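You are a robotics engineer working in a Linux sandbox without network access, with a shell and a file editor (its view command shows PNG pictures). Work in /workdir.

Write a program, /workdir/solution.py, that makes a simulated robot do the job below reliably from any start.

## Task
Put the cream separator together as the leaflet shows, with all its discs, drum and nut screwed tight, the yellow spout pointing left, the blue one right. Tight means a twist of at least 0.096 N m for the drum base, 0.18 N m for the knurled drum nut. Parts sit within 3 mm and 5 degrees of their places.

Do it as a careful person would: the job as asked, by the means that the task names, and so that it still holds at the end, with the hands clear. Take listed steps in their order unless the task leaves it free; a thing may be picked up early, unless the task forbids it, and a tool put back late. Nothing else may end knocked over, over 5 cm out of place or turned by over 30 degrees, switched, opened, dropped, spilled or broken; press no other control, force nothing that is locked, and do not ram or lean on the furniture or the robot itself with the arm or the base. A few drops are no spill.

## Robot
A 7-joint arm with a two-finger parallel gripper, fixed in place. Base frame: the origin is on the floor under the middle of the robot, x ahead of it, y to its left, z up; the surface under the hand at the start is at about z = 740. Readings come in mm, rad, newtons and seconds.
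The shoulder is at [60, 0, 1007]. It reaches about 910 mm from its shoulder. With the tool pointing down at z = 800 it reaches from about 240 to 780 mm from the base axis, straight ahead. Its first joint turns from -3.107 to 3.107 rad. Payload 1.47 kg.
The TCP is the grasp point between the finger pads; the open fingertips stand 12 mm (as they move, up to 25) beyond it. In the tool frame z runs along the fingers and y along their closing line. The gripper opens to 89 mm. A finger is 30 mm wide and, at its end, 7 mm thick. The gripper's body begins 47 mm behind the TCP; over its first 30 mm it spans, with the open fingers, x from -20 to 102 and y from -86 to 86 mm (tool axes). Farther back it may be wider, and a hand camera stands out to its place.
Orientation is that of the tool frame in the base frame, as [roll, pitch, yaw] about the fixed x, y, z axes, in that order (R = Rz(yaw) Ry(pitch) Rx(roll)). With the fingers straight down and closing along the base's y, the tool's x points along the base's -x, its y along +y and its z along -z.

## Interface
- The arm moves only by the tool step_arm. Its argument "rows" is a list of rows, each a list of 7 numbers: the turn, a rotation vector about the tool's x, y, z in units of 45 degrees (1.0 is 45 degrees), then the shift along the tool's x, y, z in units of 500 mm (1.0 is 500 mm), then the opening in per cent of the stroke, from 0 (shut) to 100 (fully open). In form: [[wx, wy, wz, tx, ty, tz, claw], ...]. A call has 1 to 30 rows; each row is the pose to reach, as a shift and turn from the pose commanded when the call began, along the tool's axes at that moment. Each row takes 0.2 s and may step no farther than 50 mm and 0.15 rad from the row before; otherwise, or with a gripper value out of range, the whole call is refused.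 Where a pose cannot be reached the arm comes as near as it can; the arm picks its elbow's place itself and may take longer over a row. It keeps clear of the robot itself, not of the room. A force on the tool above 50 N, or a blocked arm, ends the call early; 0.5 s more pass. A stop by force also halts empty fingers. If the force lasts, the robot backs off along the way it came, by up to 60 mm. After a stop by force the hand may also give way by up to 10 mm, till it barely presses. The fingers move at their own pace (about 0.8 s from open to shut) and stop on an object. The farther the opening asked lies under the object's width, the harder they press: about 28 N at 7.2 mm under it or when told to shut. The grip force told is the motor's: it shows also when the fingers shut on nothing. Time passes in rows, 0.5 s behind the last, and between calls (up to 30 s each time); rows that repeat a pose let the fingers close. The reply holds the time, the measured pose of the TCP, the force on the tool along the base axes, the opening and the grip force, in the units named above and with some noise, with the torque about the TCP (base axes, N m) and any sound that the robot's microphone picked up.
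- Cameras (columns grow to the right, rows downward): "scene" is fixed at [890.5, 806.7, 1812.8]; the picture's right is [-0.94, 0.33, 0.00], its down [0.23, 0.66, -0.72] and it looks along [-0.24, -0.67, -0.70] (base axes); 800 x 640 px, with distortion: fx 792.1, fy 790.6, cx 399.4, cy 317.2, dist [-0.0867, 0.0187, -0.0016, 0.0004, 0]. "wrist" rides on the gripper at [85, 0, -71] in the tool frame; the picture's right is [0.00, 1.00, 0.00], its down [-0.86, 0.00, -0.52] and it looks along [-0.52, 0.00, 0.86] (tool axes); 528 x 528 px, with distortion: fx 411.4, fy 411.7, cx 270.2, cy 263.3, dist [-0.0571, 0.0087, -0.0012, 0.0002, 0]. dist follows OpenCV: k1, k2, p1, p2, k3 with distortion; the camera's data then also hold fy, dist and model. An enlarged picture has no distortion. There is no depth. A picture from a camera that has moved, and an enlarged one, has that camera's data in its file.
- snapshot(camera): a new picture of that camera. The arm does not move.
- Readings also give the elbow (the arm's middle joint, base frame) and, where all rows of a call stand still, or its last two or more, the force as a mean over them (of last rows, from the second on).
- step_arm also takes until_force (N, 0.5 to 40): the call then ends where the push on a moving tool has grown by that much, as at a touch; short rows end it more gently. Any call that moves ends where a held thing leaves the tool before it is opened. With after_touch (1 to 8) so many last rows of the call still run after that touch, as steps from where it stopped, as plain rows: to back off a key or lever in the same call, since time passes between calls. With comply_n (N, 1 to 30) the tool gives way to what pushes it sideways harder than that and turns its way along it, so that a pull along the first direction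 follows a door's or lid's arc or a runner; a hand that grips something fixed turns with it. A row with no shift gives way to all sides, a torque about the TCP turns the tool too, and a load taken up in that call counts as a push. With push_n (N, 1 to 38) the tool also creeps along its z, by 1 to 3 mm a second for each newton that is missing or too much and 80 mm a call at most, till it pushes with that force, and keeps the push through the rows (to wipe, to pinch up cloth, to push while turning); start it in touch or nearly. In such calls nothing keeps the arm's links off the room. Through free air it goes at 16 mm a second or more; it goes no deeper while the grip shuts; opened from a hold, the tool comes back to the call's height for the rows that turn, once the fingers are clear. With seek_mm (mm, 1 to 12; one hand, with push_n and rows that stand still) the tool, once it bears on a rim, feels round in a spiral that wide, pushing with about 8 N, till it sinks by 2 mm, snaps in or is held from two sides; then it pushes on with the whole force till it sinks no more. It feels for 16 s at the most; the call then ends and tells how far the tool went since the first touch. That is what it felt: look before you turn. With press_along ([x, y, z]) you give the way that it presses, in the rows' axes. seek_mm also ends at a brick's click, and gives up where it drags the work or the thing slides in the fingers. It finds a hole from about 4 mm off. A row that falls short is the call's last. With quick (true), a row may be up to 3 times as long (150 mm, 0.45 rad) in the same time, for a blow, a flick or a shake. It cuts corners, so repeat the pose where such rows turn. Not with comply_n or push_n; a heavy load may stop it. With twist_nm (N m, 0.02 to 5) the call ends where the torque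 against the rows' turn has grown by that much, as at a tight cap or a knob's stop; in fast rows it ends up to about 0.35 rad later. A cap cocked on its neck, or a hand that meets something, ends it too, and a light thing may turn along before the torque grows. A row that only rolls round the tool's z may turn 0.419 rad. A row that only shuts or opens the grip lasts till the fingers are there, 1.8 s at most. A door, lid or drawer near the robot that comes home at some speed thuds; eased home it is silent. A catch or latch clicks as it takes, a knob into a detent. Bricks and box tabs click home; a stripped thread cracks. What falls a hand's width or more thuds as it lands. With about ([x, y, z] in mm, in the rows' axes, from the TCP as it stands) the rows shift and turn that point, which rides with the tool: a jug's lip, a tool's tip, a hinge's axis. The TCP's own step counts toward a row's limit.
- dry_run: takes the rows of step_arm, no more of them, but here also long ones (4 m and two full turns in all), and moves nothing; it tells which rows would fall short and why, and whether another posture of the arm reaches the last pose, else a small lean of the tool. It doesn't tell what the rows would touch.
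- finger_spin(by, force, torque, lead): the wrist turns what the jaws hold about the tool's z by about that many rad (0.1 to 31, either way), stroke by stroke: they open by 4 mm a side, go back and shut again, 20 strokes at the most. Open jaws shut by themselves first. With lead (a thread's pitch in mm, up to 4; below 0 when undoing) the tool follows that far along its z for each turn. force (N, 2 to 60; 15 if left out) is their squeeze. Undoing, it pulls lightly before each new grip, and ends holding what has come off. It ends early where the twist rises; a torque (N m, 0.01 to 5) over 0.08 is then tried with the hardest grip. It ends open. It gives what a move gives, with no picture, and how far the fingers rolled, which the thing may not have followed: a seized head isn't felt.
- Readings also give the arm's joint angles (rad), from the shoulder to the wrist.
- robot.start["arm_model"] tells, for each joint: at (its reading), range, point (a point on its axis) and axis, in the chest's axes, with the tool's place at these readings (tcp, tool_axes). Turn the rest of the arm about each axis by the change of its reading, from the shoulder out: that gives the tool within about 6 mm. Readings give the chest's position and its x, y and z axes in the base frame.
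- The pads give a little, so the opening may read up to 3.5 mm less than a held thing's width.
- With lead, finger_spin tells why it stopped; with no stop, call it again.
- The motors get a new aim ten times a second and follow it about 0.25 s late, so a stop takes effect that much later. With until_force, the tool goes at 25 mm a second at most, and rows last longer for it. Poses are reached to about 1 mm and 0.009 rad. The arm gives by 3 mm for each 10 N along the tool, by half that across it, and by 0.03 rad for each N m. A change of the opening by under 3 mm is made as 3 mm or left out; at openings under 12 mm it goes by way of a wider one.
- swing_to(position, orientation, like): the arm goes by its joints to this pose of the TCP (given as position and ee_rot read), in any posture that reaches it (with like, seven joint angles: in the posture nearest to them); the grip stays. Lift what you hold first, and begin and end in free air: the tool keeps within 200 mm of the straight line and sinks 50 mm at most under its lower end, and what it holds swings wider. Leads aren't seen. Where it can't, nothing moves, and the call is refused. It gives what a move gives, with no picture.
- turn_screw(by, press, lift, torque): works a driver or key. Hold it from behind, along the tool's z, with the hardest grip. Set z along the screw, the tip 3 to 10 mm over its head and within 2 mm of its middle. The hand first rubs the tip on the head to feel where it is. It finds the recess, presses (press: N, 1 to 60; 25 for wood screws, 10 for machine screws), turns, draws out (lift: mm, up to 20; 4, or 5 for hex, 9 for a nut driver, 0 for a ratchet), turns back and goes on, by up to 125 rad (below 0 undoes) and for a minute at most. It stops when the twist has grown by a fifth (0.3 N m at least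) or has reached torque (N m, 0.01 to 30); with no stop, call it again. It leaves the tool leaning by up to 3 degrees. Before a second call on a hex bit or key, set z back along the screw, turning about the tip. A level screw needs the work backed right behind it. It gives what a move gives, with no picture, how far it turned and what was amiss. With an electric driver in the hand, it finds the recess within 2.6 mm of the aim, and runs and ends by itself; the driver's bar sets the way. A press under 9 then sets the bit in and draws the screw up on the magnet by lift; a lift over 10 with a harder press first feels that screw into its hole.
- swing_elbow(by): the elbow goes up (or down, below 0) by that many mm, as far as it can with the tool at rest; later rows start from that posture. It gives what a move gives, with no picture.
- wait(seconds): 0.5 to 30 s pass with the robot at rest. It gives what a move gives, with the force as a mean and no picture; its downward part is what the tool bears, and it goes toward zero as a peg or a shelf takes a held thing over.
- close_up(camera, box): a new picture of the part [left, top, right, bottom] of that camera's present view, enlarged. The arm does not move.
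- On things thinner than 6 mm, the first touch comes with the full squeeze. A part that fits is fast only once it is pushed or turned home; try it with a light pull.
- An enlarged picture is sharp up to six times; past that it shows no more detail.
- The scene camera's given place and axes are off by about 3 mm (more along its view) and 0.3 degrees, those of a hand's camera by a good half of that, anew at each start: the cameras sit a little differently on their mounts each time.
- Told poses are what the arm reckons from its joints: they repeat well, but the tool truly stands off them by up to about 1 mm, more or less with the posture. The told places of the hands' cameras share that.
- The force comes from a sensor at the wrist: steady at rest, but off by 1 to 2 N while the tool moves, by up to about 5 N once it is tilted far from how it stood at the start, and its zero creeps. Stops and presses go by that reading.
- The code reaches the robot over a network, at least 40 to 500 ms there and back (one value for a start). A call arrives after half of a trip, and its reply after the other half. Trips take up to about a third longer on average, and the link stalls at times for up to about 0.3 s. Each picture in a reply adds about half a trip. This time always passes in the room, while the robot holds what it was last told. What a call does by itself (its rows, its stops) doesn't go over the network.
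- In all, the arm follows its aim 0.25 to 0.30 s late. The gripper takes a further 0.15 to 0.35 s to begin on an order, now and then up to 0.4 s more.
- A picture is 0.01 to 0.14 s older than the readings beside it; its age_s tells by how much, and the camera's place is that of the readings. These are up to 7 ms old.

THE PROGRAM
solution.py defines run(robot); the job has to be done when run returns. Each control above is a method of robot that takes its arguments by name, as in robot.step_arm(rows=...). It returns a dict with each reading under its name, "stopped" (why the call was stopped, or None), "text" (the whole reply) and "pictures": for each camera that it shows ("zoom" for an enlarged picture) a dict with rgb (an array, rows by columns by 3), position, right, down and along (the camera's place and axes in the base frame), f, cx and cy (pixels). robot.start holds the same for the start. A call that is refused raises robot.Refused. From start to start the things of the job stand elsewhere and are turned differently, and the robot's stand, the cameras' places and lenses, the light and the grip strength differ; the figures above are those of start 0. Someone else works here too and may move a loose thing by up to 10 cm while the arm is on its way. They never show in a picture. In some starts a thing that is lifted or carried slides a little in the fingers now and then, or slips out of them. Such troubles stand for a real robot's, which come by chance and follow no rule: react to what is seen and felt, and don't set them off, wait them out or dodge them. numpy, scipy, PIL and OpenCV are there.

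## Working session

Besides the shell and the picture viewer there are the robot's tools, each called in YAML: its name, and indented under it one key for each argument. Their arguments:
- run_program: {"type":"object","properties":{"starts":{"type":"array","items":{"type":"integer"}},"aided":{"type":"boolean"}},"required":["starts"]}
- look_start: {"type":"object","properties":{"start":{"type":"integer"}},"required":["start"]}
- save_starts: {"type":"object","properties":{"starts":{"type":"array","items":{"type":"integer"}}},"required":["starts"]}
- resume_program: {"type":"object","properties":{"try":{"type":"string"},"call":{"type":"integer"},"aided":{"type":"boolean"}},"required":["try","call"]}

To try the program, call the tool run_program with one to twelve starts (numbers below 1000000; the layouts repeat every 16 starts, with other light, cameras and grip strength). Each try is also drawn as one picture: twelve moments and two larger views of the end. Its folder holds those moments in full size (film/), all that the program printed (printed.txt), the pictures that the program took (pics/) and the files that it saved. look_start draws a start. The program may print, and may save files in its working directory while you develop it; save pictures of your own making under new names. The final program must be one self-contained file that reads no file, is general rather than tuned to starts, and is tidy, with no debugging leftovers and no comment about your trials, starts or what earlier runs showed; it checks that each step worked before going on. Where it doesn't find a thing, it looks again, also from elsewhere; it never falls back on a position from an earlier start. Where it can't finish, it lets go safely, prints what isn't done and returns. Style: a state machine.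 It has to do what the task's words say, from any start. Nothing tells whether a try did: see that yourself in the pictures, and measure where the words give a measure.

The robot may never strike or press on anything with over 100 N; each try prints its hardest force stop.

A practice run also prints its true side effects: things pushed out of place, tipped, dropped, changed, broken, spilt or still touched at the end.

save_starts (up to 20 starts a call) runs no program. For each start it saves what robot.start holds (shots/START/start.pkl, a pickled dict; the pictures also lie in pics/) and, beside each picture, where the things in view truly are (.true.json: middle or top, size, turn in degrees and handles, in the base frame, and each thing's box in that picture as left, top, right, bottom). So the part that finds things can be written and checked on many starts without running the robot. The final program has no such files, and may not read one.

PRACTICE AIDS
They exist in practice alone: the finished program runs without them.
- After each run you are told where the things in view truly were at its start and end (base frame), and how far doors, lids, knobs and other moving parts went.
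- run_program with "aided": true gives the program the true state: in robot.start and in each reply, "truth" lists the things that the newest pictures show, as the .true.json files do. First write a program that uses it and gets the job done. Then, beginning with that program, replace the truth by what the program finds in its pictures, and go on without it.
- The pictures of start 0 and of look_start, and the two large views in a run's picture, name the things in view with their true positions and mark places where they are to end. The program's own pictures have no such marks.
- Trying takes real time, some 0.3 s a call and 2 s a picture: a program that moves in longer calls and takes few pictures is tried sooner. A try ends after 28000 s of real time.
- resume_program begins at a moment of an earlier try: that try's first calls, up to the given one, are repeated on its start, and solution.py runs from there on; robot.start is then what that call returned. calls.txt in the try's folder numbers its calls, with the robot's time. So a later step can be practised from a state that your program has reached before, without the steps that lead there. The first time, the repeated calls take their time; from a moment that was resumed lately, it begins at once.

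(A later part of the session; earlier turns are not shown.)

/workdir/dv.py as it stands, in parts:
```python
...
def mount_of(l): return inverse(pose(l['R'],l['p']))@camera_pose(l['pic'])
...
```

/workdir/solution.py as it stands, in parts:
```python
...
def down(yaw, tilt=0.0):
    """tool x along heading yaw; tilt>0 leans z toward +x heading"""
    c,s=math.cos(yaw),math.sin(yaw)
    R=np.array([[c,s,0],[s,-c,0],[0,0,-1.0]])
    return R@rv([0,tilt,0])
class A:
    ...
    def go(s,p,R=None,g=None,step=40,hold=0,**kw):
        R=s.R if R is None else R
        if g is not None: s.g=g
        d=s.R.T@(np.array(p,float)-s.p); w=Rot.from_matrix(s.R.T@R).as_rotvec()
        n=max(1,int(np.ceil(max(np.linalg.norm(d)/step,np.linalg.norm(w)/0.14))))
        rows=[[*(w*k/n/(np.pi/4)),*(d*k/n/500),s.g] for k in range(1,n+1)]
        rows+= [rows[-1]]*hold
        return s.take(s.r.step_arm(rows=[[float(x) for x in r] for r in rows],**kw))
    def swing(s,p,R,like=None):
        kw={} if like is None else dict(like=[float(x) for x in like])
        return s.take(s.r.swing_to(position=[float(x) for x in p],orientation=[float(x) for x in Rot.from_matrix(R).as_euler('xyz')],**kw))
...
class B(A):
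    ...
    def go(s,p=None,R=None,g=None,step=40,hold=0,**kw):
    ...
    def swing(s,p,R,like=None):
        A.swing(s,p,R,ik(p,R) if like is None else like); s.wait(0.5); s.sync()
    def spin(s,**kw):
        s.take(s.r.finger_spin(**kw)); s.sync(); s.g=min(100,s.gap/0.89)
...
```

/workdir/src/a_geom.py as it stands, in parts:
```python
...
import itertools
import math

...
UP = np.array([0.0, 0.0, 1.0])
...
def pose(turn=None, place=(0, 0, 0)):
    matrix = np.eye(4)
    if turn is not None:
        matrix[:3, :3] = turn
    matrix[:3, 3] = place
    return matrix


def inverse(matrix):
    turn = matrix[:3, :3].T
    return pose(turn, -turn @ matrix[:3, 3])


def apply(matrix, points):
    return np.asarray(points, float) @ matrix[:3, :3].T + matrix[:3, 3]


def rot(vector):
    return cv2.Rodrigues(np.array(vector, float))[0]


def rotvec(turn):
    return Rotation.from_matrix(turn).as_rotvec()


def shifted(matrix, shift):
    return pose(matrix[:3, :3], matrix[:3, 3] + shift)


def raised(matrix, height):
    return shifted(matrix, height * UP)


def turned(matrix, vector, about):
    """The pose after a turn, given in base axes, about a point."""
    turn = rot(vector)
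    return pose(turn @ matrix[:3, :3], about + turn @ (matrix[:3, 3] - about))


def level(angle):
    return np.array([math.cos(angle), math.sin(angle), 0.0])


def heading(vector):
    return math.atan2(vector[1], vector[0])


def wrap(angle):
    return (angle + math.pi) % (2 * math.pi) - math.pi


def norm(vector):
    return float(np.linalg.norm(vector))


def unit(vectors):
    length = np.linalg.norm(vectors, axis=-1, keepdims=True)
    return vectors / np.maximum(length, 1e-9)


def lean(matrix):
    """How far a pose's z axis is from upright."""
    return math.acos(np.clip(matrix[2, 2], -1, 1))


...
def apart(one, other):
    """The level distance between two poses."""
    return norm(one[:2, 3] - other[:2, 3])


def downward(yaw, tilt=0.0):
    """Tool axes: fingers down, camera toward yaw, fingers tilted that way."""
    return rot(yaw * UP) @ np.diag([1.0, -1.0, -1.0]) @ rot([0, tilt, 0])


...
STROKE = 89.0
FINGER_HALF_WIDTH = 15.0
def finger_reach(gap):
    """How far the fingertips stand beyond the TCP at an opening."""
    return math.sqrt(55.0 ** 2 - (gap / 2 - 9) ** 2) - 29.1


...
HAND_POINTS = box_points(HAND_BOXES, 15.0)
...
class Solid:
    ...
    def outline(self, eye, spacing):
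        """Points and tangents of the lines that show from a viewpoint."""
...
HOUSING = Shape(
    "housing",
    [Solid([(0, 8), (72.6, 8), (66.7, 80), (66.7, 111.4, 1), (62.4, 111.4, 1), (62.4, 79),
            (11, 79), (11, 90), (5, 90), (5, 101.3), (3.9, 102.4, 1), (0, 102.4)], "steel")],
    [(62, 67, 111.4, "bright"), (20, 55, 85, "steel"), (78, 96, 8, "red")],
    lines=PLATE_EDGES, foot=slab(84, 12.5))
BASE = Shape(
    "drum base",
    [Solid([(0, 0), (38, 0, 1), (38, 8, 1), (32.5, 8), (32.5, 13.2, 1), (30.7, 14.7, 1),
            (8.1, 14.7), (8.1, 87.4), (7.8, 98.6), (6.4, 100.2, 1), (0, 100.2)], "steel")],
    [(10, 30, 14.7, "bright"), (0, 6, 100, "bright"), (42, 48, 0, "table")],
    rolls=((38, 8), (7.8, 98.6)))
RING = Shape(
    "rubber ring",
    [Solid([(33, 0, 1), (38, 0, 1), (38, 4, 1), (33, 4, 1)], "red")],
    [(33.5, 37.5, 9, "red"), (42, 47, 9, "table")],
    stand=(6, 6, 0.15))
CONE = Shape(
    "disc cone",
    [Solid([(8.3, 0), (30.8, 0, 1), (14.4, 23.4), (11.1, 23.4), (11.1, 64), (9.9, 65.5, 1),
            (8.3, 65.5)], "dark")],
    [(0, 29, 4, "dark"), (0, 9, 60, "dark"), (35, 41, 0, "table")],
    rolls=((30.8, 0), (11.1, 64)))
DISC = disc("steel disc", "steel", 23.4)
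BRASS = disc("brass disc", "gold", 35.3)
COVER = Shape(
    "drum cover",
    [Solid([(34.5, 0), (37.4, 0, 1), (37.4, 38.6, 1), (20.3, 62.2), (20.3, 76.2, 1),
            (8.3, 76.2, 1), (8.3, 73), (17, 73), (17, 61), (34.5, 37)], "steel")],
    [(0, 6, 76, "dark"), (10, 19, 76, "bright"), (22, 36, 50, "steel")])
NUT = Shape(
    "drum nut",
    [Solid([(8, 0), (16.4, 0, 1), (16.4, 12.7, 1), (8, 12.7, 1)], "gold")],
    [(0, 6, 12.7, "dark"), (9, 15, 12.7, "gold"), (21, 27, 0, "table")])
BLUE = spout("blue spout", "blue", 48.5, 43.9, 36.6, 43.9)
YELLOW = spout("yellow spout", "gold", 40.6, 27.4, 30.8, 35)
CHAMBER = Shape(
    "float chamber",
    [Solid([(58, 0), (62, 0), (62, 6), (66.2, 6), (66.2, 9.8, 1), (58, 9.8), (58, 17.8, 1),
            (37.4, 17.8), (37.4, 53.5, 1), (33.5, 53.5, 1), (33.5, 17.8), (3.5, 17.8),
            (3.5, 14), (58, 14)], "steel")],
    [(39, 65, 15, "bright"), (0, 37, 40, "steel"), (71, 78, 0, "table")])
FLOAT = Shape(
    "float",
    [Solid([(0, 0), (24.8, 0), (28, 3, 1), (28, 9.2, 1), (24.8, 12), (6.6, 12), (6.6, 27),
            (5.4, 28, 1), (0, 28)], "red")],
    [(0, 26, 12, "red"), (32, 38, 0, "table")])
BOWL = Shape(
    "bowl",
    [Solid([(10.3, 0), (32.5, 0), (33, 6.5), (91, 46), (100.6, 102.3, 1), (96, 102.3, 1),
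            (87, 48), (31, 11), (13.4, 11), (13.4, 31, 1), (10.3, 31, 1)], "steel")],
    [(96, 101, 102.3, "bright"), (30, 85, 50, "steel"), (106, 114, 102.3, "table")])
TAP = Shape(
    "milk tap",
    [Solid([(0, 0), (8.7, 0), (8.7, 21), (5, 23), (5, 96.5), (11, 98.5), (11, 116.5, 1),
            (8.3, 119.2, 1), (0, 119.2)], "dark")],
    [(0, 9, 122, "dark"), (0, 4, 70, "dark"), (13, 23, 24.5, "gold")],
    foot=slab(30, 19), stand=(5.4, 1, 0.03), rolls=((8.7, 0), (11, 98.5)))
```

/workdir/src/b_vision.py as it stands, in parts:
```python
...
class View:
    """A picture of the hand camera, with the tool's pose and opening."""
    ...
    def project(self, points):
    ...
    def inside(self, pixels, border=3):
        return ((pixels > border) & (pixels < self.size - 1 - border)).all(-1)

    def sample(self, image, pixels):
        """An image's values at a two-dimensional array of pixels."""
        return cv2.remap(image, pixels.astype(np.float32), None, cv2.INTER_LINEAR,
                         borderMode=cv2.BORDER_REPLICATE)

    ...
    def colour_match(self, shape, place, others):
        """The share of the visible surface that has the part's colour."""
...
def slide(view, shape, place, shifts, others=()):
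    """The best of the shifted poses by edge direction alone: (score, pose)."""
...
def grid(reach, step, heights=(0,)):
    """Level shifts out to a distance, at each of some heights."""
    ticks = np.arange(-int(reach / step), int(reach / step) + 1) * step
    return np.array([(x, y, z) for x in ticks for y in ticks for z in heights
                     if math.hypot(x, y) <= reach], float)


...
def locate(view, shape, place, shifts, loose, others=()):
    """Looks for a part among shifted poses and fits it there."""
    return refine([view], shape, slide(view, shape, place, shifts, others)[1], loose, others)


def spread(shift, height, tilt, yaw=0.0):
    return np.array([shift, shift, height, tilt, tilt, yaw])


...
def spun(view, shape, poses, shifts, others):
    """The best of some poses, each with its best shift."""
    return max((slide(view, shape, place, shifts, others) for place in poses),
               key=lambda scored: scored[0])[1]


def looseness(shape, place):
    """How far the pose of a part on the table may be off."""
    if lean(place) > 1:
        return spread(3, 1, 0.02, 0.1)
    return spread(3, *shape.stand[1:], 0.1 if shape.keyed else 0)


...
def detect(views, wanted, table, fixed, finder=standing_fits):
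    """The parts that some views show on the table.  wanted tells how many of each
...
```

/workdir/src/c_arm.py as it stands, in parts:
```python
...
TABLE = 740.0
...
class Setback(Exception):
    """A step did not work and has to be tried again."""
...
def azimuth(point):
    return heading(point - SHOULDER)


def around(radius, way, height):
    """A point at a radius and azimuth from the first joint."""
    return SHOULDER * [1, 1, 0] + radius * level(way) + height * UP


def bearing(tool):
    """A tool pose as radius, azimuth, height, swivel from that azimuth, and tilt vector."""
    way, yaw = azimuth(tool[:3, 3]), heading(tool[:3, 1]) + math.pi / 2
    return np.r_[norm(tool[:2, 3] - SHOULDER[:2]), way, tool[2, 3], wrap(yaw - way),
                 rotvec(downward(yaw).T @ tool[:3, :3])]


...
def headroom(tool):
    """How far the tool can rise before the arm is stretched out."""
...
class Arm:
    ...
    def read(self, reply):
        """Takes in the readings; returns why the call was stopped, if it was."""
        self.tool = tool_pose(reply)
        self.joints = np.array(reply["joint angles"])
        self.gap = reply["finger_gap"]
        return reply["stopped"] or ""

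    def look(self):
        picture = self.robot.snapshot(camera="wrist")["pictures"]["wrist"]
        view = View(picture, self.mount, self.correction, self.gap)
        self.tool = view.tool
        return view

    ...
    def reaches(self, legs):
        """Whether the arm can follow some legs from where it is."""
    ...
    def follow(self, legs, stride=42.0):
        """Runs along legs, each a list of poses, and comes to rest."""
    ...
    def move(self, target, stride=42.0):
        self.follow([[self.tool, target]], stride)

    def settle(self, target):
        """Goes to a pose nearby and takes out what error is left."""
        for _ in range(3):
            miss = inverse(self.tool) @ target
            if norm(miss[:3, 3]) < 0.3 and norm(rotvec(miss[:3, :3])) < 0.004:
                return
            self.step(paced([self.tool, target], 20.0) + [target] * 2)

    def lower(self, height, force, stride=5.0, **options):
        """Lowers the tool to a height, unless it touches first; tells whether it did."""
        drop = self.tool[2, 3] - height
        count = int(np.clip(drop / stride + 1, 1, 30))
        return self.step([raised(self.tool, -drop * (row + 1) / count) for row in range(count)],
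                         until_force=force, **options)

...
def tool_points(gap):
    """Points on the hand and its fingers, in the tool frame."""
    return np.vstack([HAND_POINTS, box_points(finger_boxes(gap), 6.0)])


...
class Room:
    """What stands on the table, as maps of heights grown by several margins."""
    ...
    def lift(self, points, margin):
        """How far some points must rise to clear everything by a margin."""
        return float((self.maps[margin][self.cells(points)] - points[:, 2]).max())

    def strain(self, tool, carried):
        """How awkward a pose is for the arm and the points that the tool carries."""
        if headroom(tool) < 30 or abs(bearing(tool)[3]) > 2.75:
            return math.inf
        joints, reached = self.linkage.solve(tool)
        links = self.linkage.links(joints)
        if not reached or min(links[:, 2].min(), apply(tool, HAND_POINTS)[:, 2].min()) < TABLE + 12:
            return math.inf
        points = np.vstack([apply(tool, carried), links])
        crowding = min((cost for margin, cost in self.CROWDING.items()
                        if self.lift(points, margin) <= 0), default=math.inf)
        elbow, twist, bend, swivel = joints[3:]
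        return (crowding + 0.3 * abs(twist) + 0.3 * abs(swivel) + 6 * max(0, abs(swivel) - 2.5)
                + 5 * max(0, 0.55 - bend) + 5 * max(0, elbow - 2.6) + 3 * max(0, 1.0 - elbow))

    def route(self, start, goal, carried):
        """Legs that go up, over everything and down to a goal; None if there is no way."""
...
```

```bash
cd /workdir && cat > src/d_job.py <<'E'


# ---------------------------------------------------------------- the leaflet

SLANT = math.pi / 4


class Grip:
    """How the fingers take a part.

    height: of the lowest fingertip over the part's underside.
    width, opening: the gap when holding, and on the way in and out.
    radius, roll: where a wall is pinched off the axis, and how far it leans out.
    tilts: how far the hand may lean.
    lying: where along its axis the part is taken when it lies on its side.
    """

    def __init__(self, height, width, opening, radius=0.0, roll=0.0,
                 tilts=(0, 0.25, 0.5, SLANT), lying=None):
        self.height, self.width, self.opening = height, width, opening
        self.radius, self.roll, self.tilts, self.lying = radius, roll, tilts, lying
        self.inside = opening < width
        self.reach = finger_reach(width)

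    def standing_holds(self, shape):
        """Tool poses in the frame of a standing part, each with its cost."""
        for yaw, tilt, side in itertools.product(np.radians(np.arange(0, 360, 15)), self.tilts,
                                                 (1, -1) if self.radius else (1,)):
            out = side * downward(yaw)[:, 1]
            if shape.keyed and out[0] > 0.8:
                continue
            turn = rot(np.cross(UP, out) * self.roll) @ downward(yaw, tilt)
            along = FINGER_HALF_WIDTH * tilt / SLANT
            height = self.height + (FINGER_HALF_WIDTH - along) * math.sin(tilt)
            yield 2.5 * tilt, pose(turn, self.radius * out + height * UP
                                   - turn @ [-along, 0, self.reach])

    def lying_holds(self, place):
        """Tool poses in the frame of a lying part, leaning toward its top."""
        middle, yaw = apply(place, self.lying * UP), heading(place[:3, 2])
        for tilt in (SLANT, 0.6, 0.4, 0.2, 0.0):
            tip = np.r_[middle[:2], TABLE + 3 + FINGER_HALF_WIDTH * math.sin(tilt)]
            for turn in (downward(yaw + math.pi, tilt), downward(yaw, -tilt)):
                yield 6 * (SLANT - tilt), inverse(place) @ pose(turn, tip - self.reach * turn[:, 2])


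class Step:
    """A part's turn in the leaflet.  Heights are those of its underside over the table.

    seat: its height when in place.
    entered: the height under which it has found its way in.
    push: the force with which it is set on.
    yaw: where its pipe points, from straight behind the housing.
    torque: the twist that screws it tight.
    """

    def __init__(self, shape, grip, seat, entered, push=7.0, yaw=None, torque=None):
        self.shape, self.grip, self.seat, self.entered = shape, grip, seat, entered
        self.push, self.yaw, self.torque = push, yaw, torque


STEPS = [
    Step(BASE, Grip(72, 16.2, 38, lying=64), 90, 99, push=5, torque=0.14),
    Step(RING, Grip(-1.5, 4.5, 14, radius=35.5, tilts=(SLANT,)), 98, 111, push=3),
    Step(CONE, Grip(38, 22.2, 42, lying=45), 104.7, 187, push=10),
    *(Step(DISC, Grip(20.2, 13, 0, tilts=(SLANT,)), 109 + 4.15 * count, 174, push=2.5)
      for count in range(7)),
    Step(BRASS, Grip(25, 28.9, 48), 138, 144),
    Step(COVER, Grip(63.5, 40.6, 60), 102, 114.5),
    Step(NUT, Grip(2.5, 32.6, 50), 178.2, 193, push=5, torque=0.26),
    Step(BLUE, Grip(35, 5, 14, radius=64), 105.5, 109, yaw=-math.pi / 2),
    Step(YELLOW, Grip(24, 5, 16, radius=64), 148, 151.5, yaw=math.pi / 2),
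    Step(CHAMBER, Grip(38, 74.8, STROKE), 182.6, 186),
    Step(FLOAT, Grip(14, 13.2, 27), 200.4, 204, push=4),
    Step(BOWL, Grip(82, 6, 24, radius=95.3, roll=0.166), 229.6, 233),
    Step(TAP, Grip(100.6, 22, 42, lying=104), 236, 250, push=12),
]

# Camera radius and azimuths for looking over the whole table.
SURVEYS = [(440, np.radians([-75, -45, -15, 15, 45, 75])),
           (330, np.radians([-90, -60, -30, 0, 30, 60, 90])),
           (520, np.radians([-82, -60, -37, -15, 7, 30, 52, 75]))]

# Swivel, tilt and sideways offset of the views that calibrate the camera.
CALIBRATION = [(0.0, 0.0, 0), (1.2, 0.6, 40), (2.3, 0.0, -40), (0.0, SLANT, 0),
               (-1.2, 0.6, -40), (-2.3, 0.0, 40)]

# Shifts by which a part that rests on a rim is tried again.
FEELS = [np.zeros(3)] + [radius * level(radius + 1.26 * 2 * count)
                         for radius in (1.2, 2.4) for count in range(5)]

MAX_SETBACKS = 8


# ---------------------------------------------------------------- the job

class Job:
    """The state machine.  Each state is a method that returns the next one."""

    def __init__(self, robot):
        self.arm = Arm(robot)
        self.steps = list(STEPS)
        self.stack, self.loose = [], []
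        self.overview, self.sighting = [], None
        self.backdrop = None
        self.place = None
        self.hold = None
        self.held = False
        self.failed_grips, self.setbacks = [], 0

    def run(self):
        state = self.survey
        while state:
            try:
                state = state()
            except (Setback, self.arm.robot.Refused) as reason:
                print(f"{self.step.shape.name}: {reason}")
                self.setbacks += 1
                if state == self.give_up:
                    return
                state = self.recover if self.setbacks <= MAX_SETBACKS else self.give_up

    # ------------------------------------------------------------ what is known

    @property
    def step(self):
        return self.steps[0] if self.steps else STEPS[-1]

    @property
    def housing(self):
        return self.stack[0][1]

    @property
    def others(self):
        return self.stack + self.loose

    @property
    def stack_top(self):
        return max(place[2, 3] + shape.top for shape, place in self.stack)

    def seat(self, yaw=0.0):
        """Where the present part belongs; yaw turns a part that may point any way."""
        step = self.step
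        return self.housing @ pose(rot((step.yaw or yaw) * UP), step.seat * UP)

    def room(self, *things):
        return Room(self.arm.linkage, [*self.others, *things], self.backdrop)

    def carried(self, hold=None):
        """Points on the hand, and on the present part if the hand has it."""
        if hold is None:
            return tool_points(self.arm.opening)
        return np.vstack([tool_points(self.step.grip.width),
                          apply(inverse(hold), self.step.shape.hull)])

    def bare(self, points):
        """The share of some spots of the table that were seen uncovered."""
        points = points * [1, 1, 0] + TABLE * UP
        seen = [(view, view.project(points)) for view in self.overview]
        return np.max([view.sample(view.colours["table"], pixels[None])[0] * view.inside(pixels)
                       for view, pixels in seen], 0).mean()

    def take_stock(self, views):
        """Forgets the loose parts that some views miss, and finds those not yet known."""
        for thing in list(self.loose):
            rest = [other for other in self.others if other is not thing]
            near = [view for view in views if view.outline(*thing, rest)[3] > 0.7]
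            if near and refine(near, *thing, looseness(*thing), rest).support < 0.4:
                self.loose = [other for other in self.loose if other is not thing]
        for finder in (standing_fits, lying_fits):
            missing = (Counter(step.shape for step in self.steps
                               if finder is standing_fits or step.shape.rolls)
                       - Counter(shape for shape, _ in self.loose))
            self.loose += detect(views, missing, self.housing[2, 3], self.others, finder)
        depths = [apply(inverse(self.housing) @ place, shape.hull)[:, 0].max()
                  for shape, place in self.others]
        if self.backdrop is not None:
            depths.append((inverse(self.housing) @ self.backdrop)[0, 3])
        self.backdrop = self.housing @ pose(None, [max(200, *depths), 0, 0])

    # ------------------------------------------------------------ getting about

    def travel(self, goal, *things):
        legs = self.room(*things).route(self.arm.tool, goal,
                                        self.carried(self.hold if self.held else None))
        if legs is None:
            raise Setback("there is no clear way")
        self.arm.follow(legs, 36.0 if self.held else 42.0)

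    def viewpoint(self, turn, point, distance):
        """A tool pose from which a point shows clear of the fingers."""
        sight = self.arm.mount[:3, 3] + distance * np.array([-0.36, 0, 0.933])
        return pose(turn, point - turn @ sight)

    def lookout(self, radius, way, height=620.0):
        """A tool pose with the camera high over the table, looking down."""
        turn = downward(way, 0.68)
        return pose(turn, around(radius, way, TABLE + height) - turn @ self.arm.mount[:3, 3])

    def look_round(self, radius, ways):
        self.arm.opening = STROKE
        views = []
        for way in ways[::-1] if azimuth(self.arm.tool[:3, 3]) > 0 else ways:
            self.travel(self.lookout(radius, way))
            views.append(self.arm.look())
        return views

    def unwind(self):
        """Brings the arm back to a plain posture, high over the housing."""
        home = self.lookout(400, azimuth(self.housing[:3, 3]))
        self.travel(home)
        self.arm.swing(home)

    def back_off(self):
        """Opens the fingers and draws them straight up."""
        self.held = False
        self.arm.grip(self.step.grip.opening)
        self.arm.move(raised(self.arm.tool, np.clip(headroom(self.arm.tool), 0, 45)), 20.0)

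    # ------------------------------------------------------------ planning

    def hover(self, tool):
        shape = self.step.shape
        distance = max(190, 2.4 * shape.radius + 60) + shape.top / 2
        return self.viewpoint(tool[:3, :3], apply(self.place, shape.top / 2 * UP), distance)

    def over(self, tool):
        """The tool straight above a grasp, its fingertips just over the part."""
        top = apply(self.place, self.step.shape.hull)[:, 2].max()
        return raised(tool, top + 12 - apply(tool, self.carried())[:, 2].min())

    def seatable(self, hold):
        """Whether the part can go onto the stack as it is held."""
        if self.step.torque:
            return lean(hold) > math.pi - 0.05 and norm(hold[:2, 3]) < 1.5
        return lean(hold) > math.pi - 1.05

    def best_seat(self, room, hold):
        """The part's pose on the stack that suits the arm best, or None."""
        yaws = [0.0] if self.step.yaw else np.radians(np.arange(0, 360, 15))
        return cheapest((room.strain(self.seat(yaw) @ hold, HAND_POINTS), self.seat(yaw))
                        for yaw in yaws)

    def best_stand(self, room, hold):
        """A pose on a free spot of the table, as upright as the hand allows, or None."""
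        shape, way = self.step.shape, azimuth(self.housing[:3, 3])
        spots = [around(radius, way + off, self.housing[2, 3])
                 for radius in range(320, 640, 35) for off in np.arange(-0.9, 0.91, 0.08)]
        patch = grid(shape.radius + 15, 8)
        spots = [spot for spot in spots
                 if room.lift(spot + patch, 16) <= 0 and self.bare(spot + patch) > 0.85]
        spots.sort(key=lambda spot: norm(spot - self.place[:3, 3]))
        tipping = unit(np.cross(hold[:3, 2], -UP))
        carried = tool_points(self.step.grip.opening)

        def stands(askew):
            for spot, yaw in itertools.product(spots[:36:3], np.radians(np.arange(0, 360, 30))):
                place = pose(rot(yaw * UP) @ rot(askew * tipping),
                             spot + shape.radius * math.sin(askew) * UP)
                cost = room.strain(place @ hold, carried) + norm(spot - self.place[:3, 3]) / 300
                yield cost, place

        options = (cheapest(stands(askew), 6) for askew in (0.0, 0.25, 0.5))
        return next((place for place in options if place is not None), None)

    def grasp_cost(self, room, hold, carried):
        step, tool = self.step, self.place @ hold
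        cost = room.strain(tool, carried)
        if cost == math.inf:
            return cost
        points = apply(tool, carried)
        low = points[points[:, 2] < TABLE + 14]
        if len(low):
            cost += 5 * (1 - self.bare(low)) + (low[:, 2].min() < TABLE)
        if not self.seatable(hold):
            cost += 10
        elif step.yaw:
            cost += room.strain(self.seat() @ hold, HAND_POINTS)
        return cost + 3 * sum(norm(rotvec(turn.T @ tool[:3, :3])) < 0.5
                              for turn in self.failed_grips)

    def plan(self):
        """The best hold on the present part with which the arm can go all the way."""
        shape, grip = self.step.shape, self.step.grip
        room, full = self.room(), self.room((shape, self.place))
        carried = self.carried()
        holds = grip.standing_holds(shape) if lean(self.place) < 1 else grip.lying_holds(self.place)
        options = [(cost + self.grasp_cost(room, hold, carried), hold) for cost, hold in holds]
        for cost, hold in sorted(options, key=lambda option: option[0])[:40]:
            if cost == math.inf:
                break
            tool = self.place @ hold
            legs = [full.route(self.arm.tool, self.hover(tool), carried),
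                    full.route(self.hover(tool), self.over(tool), carried),
                    [[self.over(tool), tool]]]
            if not all(legs) or not self.arm.reaches(sum(legs, [])):
                continue
            goal = (self.best_seat if self.seatable(hold) else self.best_stand)(room, hold)
            if goal is not None and room.route(raised(tool, 30), raised(goal @ hold, 30),
                                               self.carried(hold)):
                return hold
        raise Setback("the hand finds no room to take it")

    # ------------------------------------------------------------ measuring

    def sight(self, reach, *earlier):
        """Measures the present part where it rests; returns the view."""
        shape, view = self.step.shape, self.arm.look()
        loose = looseness(shape, self.place)
        place = slide(view, shape, self.place, grid(reach, 1.0), self.others)[1]
        fit = refine([view], shape, place, loose, self.others)
        if not fit.good or view.colour_match(shape, fit.place, self.others) < 0.3:
            raise Setback("it is no longer where it was seen")
        if earlier and apart(fit.place, self.place) < 1.5:
            fit = refine([view, *earlier], shape, fit.place, loose, self.others)
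        self.place = fit.place
        return view

    def sight_held(self):
        """Measures the part in the fingers; returns the view."""
        shape, grip, view = self.step.shape, self.step.grip, self.arm.look()
        if abs(self.arm.gap - grip.width) > 3.5:
            self.held = False
            raise Setback("it is not in the fingers")
        expected = view.tool @ inverse(self.hold)
        yaw = 0.03 if shape.keyed else 0.0
        fit = refine([view], shape, expected, spread(1.0, 0.7, 0.015, yaw))
        pad, axis = apply(view.tool, [0, 0, grip.reach - 8]), view.tool[:3, 1]
        swings = np.arange(-1.9, 1.91, 0.05) if not self.seatable(self.hold) else (
            np.arange(-0.3, 0.31, 0.05))
        slid = spun(view, shape, [turned(expected, swing * axis, pad) for swing in swings],
                    grid(5, 1.0, np.arange(-10, 3, 1.5)), ())
        slid = refine([view], shape, slid, spread(3, 3, 0.1, 3 * yaw))
        if slid.support > fit.support + 0.08:
            fit = slid
        if not fit.good:
            self.held = not grip.inside
            raise Setback("it does not show in the fingers")
        self.hold = inverse(fit.place) @ view.tool
        return view

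    def stack_shift(self, view):
        """How far from its known place the stack's axis shows in a view."""
        index = max(k for k, (shape, _) in enumerate(self.stack) if shape.radius > 60)
        shape, place = self.stack[index]
        held = self.step.shape, view.tool @ inverse(self.hold)
        fit = refine([view], shape.body, place, spread(0.8, 0.8, 0),
                     [held, *self.stack[index + 1:]])
        return (fit.place[:3, 3] - self.housing[:3, 3]) * [1, 1, 0] * fit.good

    # ------------------------------------------------------------ the states

    def survey(self):
        """Looks over the table and finds the housing."""
        way = math.copysign(1.3, azimuth(self.arm.tool[:3, 3]))
        self.arm.swing(self.lookout(440, way / (1 + self.setbacks)))
        for radius, ways in SURVEYS:
            self.overview = self.look_round(radius, ways)
            for _, place in detect(self.overview, {HOUSING: 1}, TABLE, []):
                way = azimuth(place[:3, 3])
                yaw = way + wrap(4 * (heading(place[:3, 0]) - way)) / 4
                self.stack = [(HOUSING, pose(rot(yaw * UP), place[:3, 3]))]
                return self.calibrate
        print("The housing is not to be found.")
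        return self.give_up

    def calibrate(self):
        """Measures the housing and the camera's error on its mount."""
        arm, way = self.arm, azimuth(self.housing[:3, 3])
        arm.correction = pose()
        self.unwind()
        rim, fits = apply(self.housing, HOUSING.top * UP), []
        for swivel, tilt, aside in CALIBRATION:
            turn = downward(way + swivel, tilt)
            self.travel(self.viewpoint(turn, rim + aside * turn[:, 1] - 35 * turn[:, 0], 240))
            arm.settle(arm.tool)
            fits.append(locate(arm.look(), HOUSING, self.housing, grid(9, 1.0),
                               spread(3, 2, 0.004, 0.05)))
        fits = [fit for fit in fits if fit.good]
        if len(fits) < 4:
            self.stack = []
            raise Setback("the housing is not where it was seen")
        arm.opening = 0.0
        touch = pose(downward(way), rim - 64.5 * level(way) + finger_reach(0) * UP)
        self.travel(raised(touch, 12))
        arm.settle(raised(touch, 5))
        if not arm.lower(touch[2, 3] - 6, 3.0, stride=1.0):
            raise Setback("the fingers missed the housing's rim")
        height = arm.tool[2, 3] - finger_reach(0)
        arm.move(raised(arm.tool, 40))
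        arm.correction, housing = calibrate(fits, height)
        self.stack = [(HOUSING, housing)]
        for view in self.overview:
            view.camera = view.told @ arm.correction
        self.take_stock(self.overview)
        return self.choose

    def choose(self):
        """Picks the next part of the leaflet."""
        self.place = None
        if not self.steps:
            return self.finish
        options = [thing for thing in self.loose if thing[0] is self.step.shape]
        if not options:
            return self.search
        if abs(self.arm.joints[2]) > 1.1 or abs(self.arm.joints[4]) > 2.0:
            self.unwind()
        thing = min(options, key=lambda option: apart(option[1], self.housing))
        self.loose = [other for other in self.loose if other is not thing]
        self.place = thing[1]
        return self.approach

    def search(self):
        """Looks for the present part: first where it was lost, then all over the table."""
        def found():
            return any(shape is self.step.shape for shape, _ in self.loose)

        if self.place is not None:
            self.arm.opening = STROKE
            radius, way = bearing(self.place)[:2]
            self.travel(self.lookout(np.clip(radius - 30, 330, 600), way, 450))
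            self.take_stock([self.arm.look()])
        for radius, ways in SURVEYS:
            if not found():
                self.overview = self.look_round(radius, ways)
                self.take_stock(self.overview)
        return self.choose if found() else self.give_up

    def approach(self):
        """Plans a hold and looks at the part from above it."""
        self.arm.opening = self.step.grip.opening
        self.hold, planned = self.plan(), self.place
        self.travel(self.hover(planned @ self.hold), (self.step.shape, planned))
        self.sighting = self.sight(14)
        if apart(self.place, planned) > 6 or abs(lean(self.place) - lean(planned)) > 0.15:
            self.hold = self.plan()
        return self.take

    def take(self):
        """Sets the fingers about the part, grips it and lifts it a little."""
        arm, grip = self.arm, self.step.grip
        self.travel(self.over(self.place @ self.hold), (self.step.shape, self.place))
        self.sight(5, self.sighting)
        tool = self.place @ self.hold
        arm.settle(self.over(tool))
        touched = arm.lower(tool[2, 3], 3.5, stride=4.0)
        if arm.tool[2, 3] > tool[2, 3] + 3.5:
            self.failed_grips.append(tool[:3, :3])
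            raise Setback("the fingers met something on the way down")
        if not touched:
            arm.settle(tool)
        aimed = self.place
        self.sight(3)
        if apart(self.place, aimed) > 2.5:
            raise Setback("it has shifted")
        arm.grip(grip.width if grip.inside else 0.0)
        if abs(arm.gap - grip.width) > 3.5:
            self.failed_grips.append(tool[:3, :3])
            raise Setback("the fingers did not get hold of it")
        self.hold, self.held = inverse(aimed) @ arm.tool, True
        if not grip.inside:
            self.hold[:3, 3] -= self.hold[:3, 1] * (
                (inverse(tool) @ arm.tool)[1, 3])
        arm.move(raised(arm.tool, 30), 10.0)
        return self.weigh_up

    def weigh_up(self):
        """Sees how the part sits in the fingers, and so where it can go."""
        self.sight_held()
        return self.put_on if self.seatable(self.hold) else self.set_down

    def set_down(self):
        """Stands the part on a free spot, to take it afresh."""
        arm, shape = self.arm, self.step.shape
        place = self.best_stand(self.room(), self.hold)
        if place is None:
            raise Setback("there is no room to stand it")
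        self.travel(raised(place @ self.hold, 35))
        yaw_axis, before = place[:3, 0], self.hold
        self.sight_held()
        lowest = apply(arm.tool @ inverse(self.hold), shape.hull)[:, 2].min()
        if not arm.lower(arm.tool[2, 3] - lowest + TABLE - 10, 3.5, stride=3.0):
            raise Setback("it did not reach the table")
        foot = (arm.tool @ inverse(self.hold))[:3, 3]
        self.back_off()
        self.place = pose(None, [*foot[:2], self.housing[2, 3]])
        self.setbacks += 1
        return self.search

    def put_on(self):
        """Carries the part over the stack, lines it up and lowers it into place."""
        arm, step = self.arm, self.step
        seat = self.best_seat(self.room(), self.hold)
        if seat is None:
            return self.set_down
        above = self.stack_top + 12 - seat[2, 3]
        self.travel(raised(seat @ self.hold, above))
        view = self.sight_held()
        if not self.seatable(self.hold):
            return self.set_down
        tool = shifted(seat, self.stack_shift(view)) @ self.hold
        entered = tool[2, 3] + step.entered - step.seat
        arm.settle(raised(tool, above))
        if arm.tool[2, 3] > entered + 14 and arm.lower(entered + 9, step.push):
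            raise Setback("something is in its way")
        for shift in FEELS:
            arm.settle(shifted(tool, shift + (entered + 8 - tool[2, 3]) * UP))
            arm.lower(max(tool[2, 3] - 3, entered - 12), step.push, stride=2.0)
            if arm.tool[2, 3] < entered:
                break
        else:
            raise Setback("it does not go in")
        if step.torque:
            return self.screw
        if arm.tool[2, 3] < entered - 11 and not step.grip.inside:
            arm.lower(tool[2, 3] - 3, step.push, stride=4.0, comply_n=2.0)
        self.back_off()
        return self.check

    def screw(self):
        """Turns the part down its thread till it is tight."""
        arm, step = self.arm, self.step
        self.held = False
        for _ in range(6):
            if arm.spin(by=31.0, force=20.0, torque=step.torque, lead=1.5):
                self.back_off()
                return self.check
            if arm.gap < step.grip.width:
                break
            arm.settle(pose(downward(heading(arm.tool[:3, 0])),
                            [*self.housing[:2, 3], arm.tool[2, 3]]))
        raise Setback("it does not screw tight")

    def check(self):
        """Looks whether the part sits in its place."""
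        shape, seat = self.step.shape, self.seat()
        way, room = azimuth(seat[:3, 3]), self.room((shape, seat))
        middle = apply(seat, shape.top / 2 * UP)
        middle[2] = max(middle[2], self.stack_top - 55)
        self.arm.opening = STROKE
        views = [self.viewpoint(downward(way + swivel, tilt), middle,
                                max(190, 2.4 * shape.radius + 60) + shape.top / 2)
                 for swivel, tilt in itertools.product((0, 1.2, -1.2), (0, 0.25, 0.5, SLANT))]
        views = [tool for tool in views if room.strain(tool, self.carried()) < 3]
        loose = spread(0.7, 3, 0.03, 0.1 * shape.keyed)
        for tool in views[::max(1, len(views) // 3)]:
            self.travel(tool, (shape, seat))
            view = self.arm.look()
            fit = locate(view, shape, seat, grid(0, 1, np.arange(-6, 6.1, 0.5)), loose, self.stack)
            miss = inverse(seat) @ fit.place
            if fit.good and norm(miss[:3, 3]) < 2.2 and norm(rotvec(miss[:3, :3])) < 0.07:
                self.stack.append((shape, seat))
                self.steps.pop(0)
                self.failed_grips, self.setbacks = [], 0
                return self.choose
            heights = np.arange(2, self.stack_top - seat[2, 3] + 4, 1.0)
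            perched = locate(view, shape, seat, grid(6, 1.5, heights),
                             spread(3, 3, 0.15, 0.1 * shape.keyed), self.stack)
            if perched.good and perched.support > fit.support:
                self.place = perched.place
                self.setbacks += 1
                if self.setbacks > MAX_SETBACKS:
                    return self.give_up
                return self.press if self.step.grip.inside else self.approach
        self.place = seat
        return self.search

    def press(self):
        """Presses a disc that hangs on the cone's top down over it."""
        arm, shape = self.arm, self.step.shape
        way = azimuth(self.housing[:3, 3])
        yaw = way + wrap(2 * (heading(self.place[:3, 2]) + math.pi / 2 - way)) / 2
        arm.opening = 25.0
        tool = pose(downward(yaw), [*self.housing[:2, 3], self.stack_top + 8 + finger_reach(25)])
        self.travel(tool, (shape, self.place))
        arm.settle(tool)
        arm.lower(self.place[2, 3] + shape.top - 12 + finger_reach(25), 6.0, stride=3.0)
        arm.move(tool, 20.0)
        return self.check

    def recover(self):
        """Gets clear after a setback, and takes the step up again."""
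        arm = self.arm
        if len(self.stack) < 1:
            return self.survey
        if self.backdrop is None:
            return self.calibrate
        if self.held:
            arm.move(raised(arm.tool, np.clip(headroom(arm.tool), 0, 15)), 15.0)
            return self.weigh_up
        self.back_off()
        if apart(arm.tool, self.housing) < self.step.grip.radius + 40:
            return self.check
        return self.search

    def give_up(self):
        """Lets go safely and tells what is left."""
        print("Not done:", ", ".join(step.shape.name for step in self.steps))
        if self.held:
            self.arm.lower(self.arm.tool[2, 3] - 145, 3.0)
        self.back_off()

    def finish(self):
        self.arm.opening = STROKE
        self.travel(self.lookout(400, azimuth(self.housing[:3, 3])))
        print("The separator is put together.")


def cheapest(options, limit=math.inf):
    """The thing with the lowest cost among (cost, thing) pairs, if under a limit."""
    cost, thing = min(options, key=lambda option: option[0], default=(math.inf, None))
    return thing if cost < limit else None


def run(robot):
    Job(robot).run()
E
sed -i 's/^import math$/import math\nfrom collections import Counter/' src/a_geom.py
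cat > dev.py <<'E'


# ---- DEV SPY
import pickle, time, functools
np.set_printoptions(precision=1, suppress=True, linewidth=200)
_out = open('out.txt', 'w'); _log = []; _S = dict(clock=0, n=0, truth=None, job=None)
_TN = {'rubber ring':'rubber ring','disc cone':'disc cone','steel disc':'separator disc','brass disc':'brass disc','drum cover':'drum cover','blue spout':'milk spout','yellow spout':'cream spout','float chamber':'float chamber','float':'float','bowl':'separator bowl','milk tap':'milk tap','drum base':'drum base','drum nut':'knurled drum nut'}
def say(*a): print('%5.0f' % _S['clock'], *a, file=_out, flush=True)
class _Spy:
    def __init__(s, r): s.r = r; s.start = r.start; s.Refused = r.Refused
    def __getattr__(s, name):
        f = getattr(s.r, name)
        def g(**kw):
            _S['n'] += 1
            r = f(**kw)
            _S['clock'] = r.get('clock', _S['clock'])
            if name == 'snapshot':
                _S['truth'] = r.get('truth'); _S['pic'] = r['pictures'].get('wrist')
            if name == 'dry_run' and r.get('would fall short'): say('   dry', r['would fall short'][:110])
            if name == 'finger_spin': say('   spin', r['position'], r.get('fingers rolled'), r['stopped'], r['finger_gap'])
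            if name == 'swing_to': say('   swing', r['joint angles'])
            if 'sound' in r.get('text', ''): say('   SOUND', [l for l in r['text'].split('\n') if 'sound' in l])
            if name == 'step_arm' and any('out of reach' in k for k in r): say('   OUT OF REACH', r['joint angles'])
            if 'contact_force' in r: _S['F'] = np.array(r['contact_force'])
            return r
        return g
def _wrap(cls, name, after):
    f = getattr(cls, name)
    @functools.wraps(f)
    def g(self, *a, **k):
        r = f(self, *a, **k); after(self, r, a, k); return r
    setattr(cls, name, g)
def _looked(arm, view, a, k):
    j = _S['job']; view.number = _S['n']
    _log.append(dict(n=_S['n'], pic={x: y for x, y in _S['pic'].items() if x != 'rgb'}, gap=arm.gap, mount=arm.mount, corr=arm.correction, state=_S.get('state'), step=len(STEPS) - len(j.steps), place=j.place, hold=j.hold, held=j.held, truth=_S['truth'], q=arm.joints,
                     stack=[(s.name, p) for s, p in j.stack], loose=[(s.name, p) for s, p in j.loose]))
    pickle.dump(_log, open('log.pkl', 'wb'))
_wrap(Arm, 'look', _looked)
def _lowered(arm, touched, a, k):
    j = _S['job']
    z = (arm.tool @ inverse(j.hold))[2, 3] - j.housing[2, 3] if j.hold is not None else arm.tool[2, 3]
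    say('   lower', 'TOUCH' if touched else 'free', 'z %.1f' % z, 'F', _S['F'])
_wrap(Arm, 'lower', _lowered)
_wrap(Arm, 'grip', lambda arm, r, a, k: say('   grip', a, arm.gap))
_wrap(Job, 'stack_shift', lambda j, r, a, k: say('   stack shift', r[:2]))
def _planned(j, hold, a, k):
    b = bearing(j.place @ hold); say('   plan r %.0f swivel %.2f tilt %.2f' % (b[0], b[3], b[5]))
_wrap(Job, 'plan', _planned)
_wrap(Job, 'take_stock', lambda j, r, a, k: say('   stock', len(j.loose), 'of', len(j.steps)))
_refine = refine
def refine(views, shape, place, loose, others=()):
    fit = _refine(views, shape, place, loose, others)
    if _S.get('state') in ('search', 'survey') or (_S.get('state') == 'calibrate' and shape is not HOUSING): return fit
    j = _S['job']; t = ''
    ref = place
    if _S['state'] == 'check': ref = j.seat()
    elif j.held and shape is j.step.shape: ref = views[0].tool @ inverse(j.hold)
    elif shape is j.step.shape and j.place is not None: ref = j.place
    T = [x for x in _S['truth'] or [] if x['name'] == _TN.get(shape.name)]
    if T and not shape.keyed:
        c = apply(fit.place, shape.top / 2 * UP); x = min(T, key=lambda x: norm(np.array(x['centre']) - c)); t = 'true %s tilt %s' % (np.array(x['centre']) - c, x['tilt'])
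    say('   fit #%d %s%s s%.2f v%.2f d%s lean %.1f rot %.1f' % (views[0].number, shape.name.split()[-1], '*' * (len(views) - 1), fit.support, fit.shown, fit.place[:3, 3] - ref[:3, 3], math.degrees(lean(fit.place)), math.degrees(norm(rotvec(fit.place[:3, :3] @ ref[:3, :3].T)))), t)
    return fit
_calibrate = calibrate
def calibrate(fits, h):
    c, p = _calibrate(fits, h); say('   calib rim %.1f' % h, c[:3, 3], rotvec(c[:3, :3]) * 1000, 'housing', p[:3, 3], 'yaw %.1f' % math.degrees(heading(p[:3, 0]))); return c, p
def _state(name):
    f = getattr(Job, name)
    @functools.wraps(f)
    def g(self):
        _S['state'] = name
        if name == 'choose' and len(STEPS) - len(self.steps) >= STOP_AT: return None
        say(name.upper(), self.step.shape.name, '#%d' % _S['n'], 'q', self.arm.joints if name in ('choose', 'recover') else '')
        try: return f(self)
        except Exception as e:
            say('!!', type(e).__name__, e); raise
    setattr(Job, name, g)
for _n in STATES.split(): _state(_n)
def run(robot):
    j = _S['job'] = Job(_Spy(robot)); j.run(); say('END')
E
cat > build.sh <<'E'
#!/bin/sh
# sh build.sh            -> final build ; sh build.sh dev [STOP_AT] -> with spy
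cat src/[a-z]_*.py > solution.py
if [ "$1" = dev ]; then
  echo "STOP_AT = ${2:-99}" >> solution.py
  echo "STATES = '$(sed -n '/-- the states/,$p' src/d_job.py | grep -o '^    def [a-z_]*(self)' | sed 's/    def //; s/(self)//' | tr '\n' ' ')'" >> solution.py
  cat dev.py >> solution.py
fi
python3 -m py_compile solution.py
E
sh build.sh dev 4; grep -n "^STATES" solution.py
```

```text
1630:STATES = 'survey calibrate choose search approach take weigh_up set_down put_on screw check press recover give_up finish '
```

```bash
cd /workdir && cat > t15.py <<'E'
exec(open('dv.py').read())
class Fake:
    class Refused(Exception): pass
    def __init__(s,n): s.start=pickle.load(open(f'shots/{n}/start.pkl','rb'))
    def dry_run(s,rows): return {}
for n in [int(a) for a in sys.argv[1:]]:
    L=pickle.load(open(f'runs/017_start{n}/log.pkl','rb')); M=mount_of(L[0])
    j=Job(Fake(n)); j.overview=[View(l['pic'],M,pose(),l['gap']) for l in L]
    place=detect(j.overview,{HOUSING:1},740,[])[0][1]; way=azimuth(place[:3,3]); yaw=way+wrap(4*(heading(place[:3,0])-way))/4
    j.stack=[(HOUSING,pose(rot(yaw*UP),place[:3,3]))]; t0=time.time(); j.take_stock(j.overview); print(n,'stock',len(j.loose),'%.0f s'%(time.time()-t0),'back',(inverse(j.housing)@j.backdrop)[0,3])
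    j.arm.tool=j.lookout(400,way); j.arm.joints=np.zeros(7); o=[]
    while j.steps:
        j.choose(); j.arm.opening=j.step.grip.opening; t0=time.time()
        try:
            h=j.plan(); b=bearing(j.place@h); room=j.room()
            g=(j.best_seat if j.seatable(h) else j.best_stand)(room,h); c=bearing(g@h)
            o.append('%s r%.0f s%.1f t%.1f c%.1f>s%.1f t%.1f%s(%.0fs)'%(j.step.shape.name.split()[-1],b[0],b[3],b[5],j.grasp_cost(room,h,j.carried()),c[3],c[5],'' if j.seatable(h) else ' r%.0f lean%.2f'%(c[0],lean(g)),time.time()-t0))
        except Setback as e: o.append('%s FAIL r%.0f'%(j.step.shape.name,bearing(j.place)[0]))
        j.stack.append((j.step.shape,j.seat())); j.steps.pop(0)
    print('; '.join(o))
E
time python3 t15.py 0 1
```

```text
0 stock 19 20 s back 323.62088115657957
base r301 s2.5 t-0.6 c13.1>s-1.3 t1.3 r595 lean0.00(1s); ring r263 s1.4 t0.8 c3.5>s0.9 t0.8(0s); cone r324 s-0.7 t0.0 c1.0>s-0.1 t0.0(0s); disc r464 s-1.4 t0.8 c1.0>s0.7 t0.8(0s); disc r503 s-1.7 t0.8 c1.0>s0.7 t0.8(0s); disc r398 s1.2 t0.8 c1.3>s2.0 t0.8(0s); disc r487 s-1.8 t0.8 c1.0>s2.0 t0.8(0s); disc r630 s-1.6 t0.8 c0.9>s2.0 t0.8(0s); disc r756 s1.0 t0.8 c0.8>s2.0 t0.8(0s); disc r651 s1.5 t0.8 c0.9>s2.0 t0.8(0s); disc r772 s-0.7 t0.5 c1.0>s-0.6 t0.5(0s); cover r622 s-0.1 t-0.0 c0.0>s-0.1 t0.0(0s); nut r337 s0.1 t-0.0 c1.3>s-0.1 t0.0(0s); spout r437 s-0.4 t0.0 c0.4>s-0.8 t0.0(1s); spout r612 s-0.8 t0.0 c0.9>s2.2 t0.0(0s); chamber r544 s0.1 t0.0 c0.0>s-0.1 t0.0(0s); float r396 s0.0 t-0.0 c0.2>s-0.1 t0.0(0s); bowl r670 s-1.2 t0.0 c0.4>s-0.2 t-0.0(1s); tap r641 s-0.1 t0.0 c0.0>s-0.1 t0.0(0s)
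1 stock 19 12 s back 245.8571674312975
base r353 s0.1 t-0.0 c0.2>s-0.1 t0.0(0s); ring r537 s1.8 t0.9 c2.6>s2.0 t0.8(0s); cone r354 s0.1 t-0.0 c0.4>s-0.1 t0.0(0s); disc r463 s-1.7 t0.8 c1.0>s2.0 t0.8(0s); disc r503 s-1.7 t0.8 c1.0>s2.0 t0.8(0s); disc r376 s-1.2 t0.8 c1.6>s2.0 t0.8(0s); disc r546 s1.9 t0.8 c0.9>s2.0 t0.8(0s); disc r424 s-1.2 t0.8 c1.1>s-1.9 t0.8(0s); disc r642 s-1.5 t0.8 c0.9>s-1.9 t0.8(0s); disc r550 s-1.9 t0.8 c0.9>s-1.9 t0.8(0s); disc r614 s0.9 t-0.0 c0.3>s-0.1 t0.0(0s); cover r422 s0.1 t-0.0 c0.0>s-0.1 t0.0(0s); nut r584 s0.1 t0.0 c0.0>s-0.1 t0.0(0s); spout r633 s-0.3 t0.0 c0.2>s-0.4 t0.0(0s); spout r733 s-0.7 t0.3 c1.1>s2.2 t0.2(0s); chamber r669 s0.0 t0.0 c0.0>s-0.1 t0.0(0s); float r784 s0.4 t0.5 c5.4>s0.5 t0.5(0s); bowl r660 s0.0 t0.0 c0.1>s0.0 t0.0(0s); tap r800 s-0.0 t0.5 c0.0>s-0.1 t0.5(0s)
real	0m48.459s
user	0m48.038s
sys	0m1.797s
```

```bash
cd /workdir && python3 - <<'E'
import re
p='src/d_job.py'; s=open(p).read()
s=s.replace("low = points[points[:, 2] < TABLE + 14]","low = points[points[:, 2] < TABLE + 11]")
s=s.replace('''        return cheapest((room.strain(self.seat(yaw) @ hold, HAND_POINTS), self.seat(yaw))
                        for yaw in yaws)
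''','''        swivel = bearing(self.place @ hold)[3]
        return cheapest((room.strain(seat @ hold, HAND_POINTS)
                         + 0.2 * abs(bearing(seat @ hold)[3] - swivel), seat)
                        for seat in map(self.seat, yaws))
''')
open(p,'w').write(s)
p='src/c_arm.py'; s=open(p).read()
s=s.replace('''        if headroom(tool) < 30 or abs(bearing(tool)[3]) > 2.75:''','''        swivel = abs(bearing(tool)[3])
        if headroom(tool) < 30 or swivel > 2.75:''')
s=s.replace('''        elbow, twist, bend, swivel = joints[3:]
        return (crowding + 0.3 * abs(twist) + 0.3 * abs(swivel) + 6 * max(0, abs(swivel) - 2.5)
                + 5''','''        elbow, twist, bend, roll = joints[3:]
        return (crowding + 0.2 * (abs(twist) + abs(roll) + swivel) + 6 * max(0, abs(roll) - 2.5)
                + 5''')
open(p,'w').write(s)
E
sh build.sh dev 4
```

```text
(no output)
```

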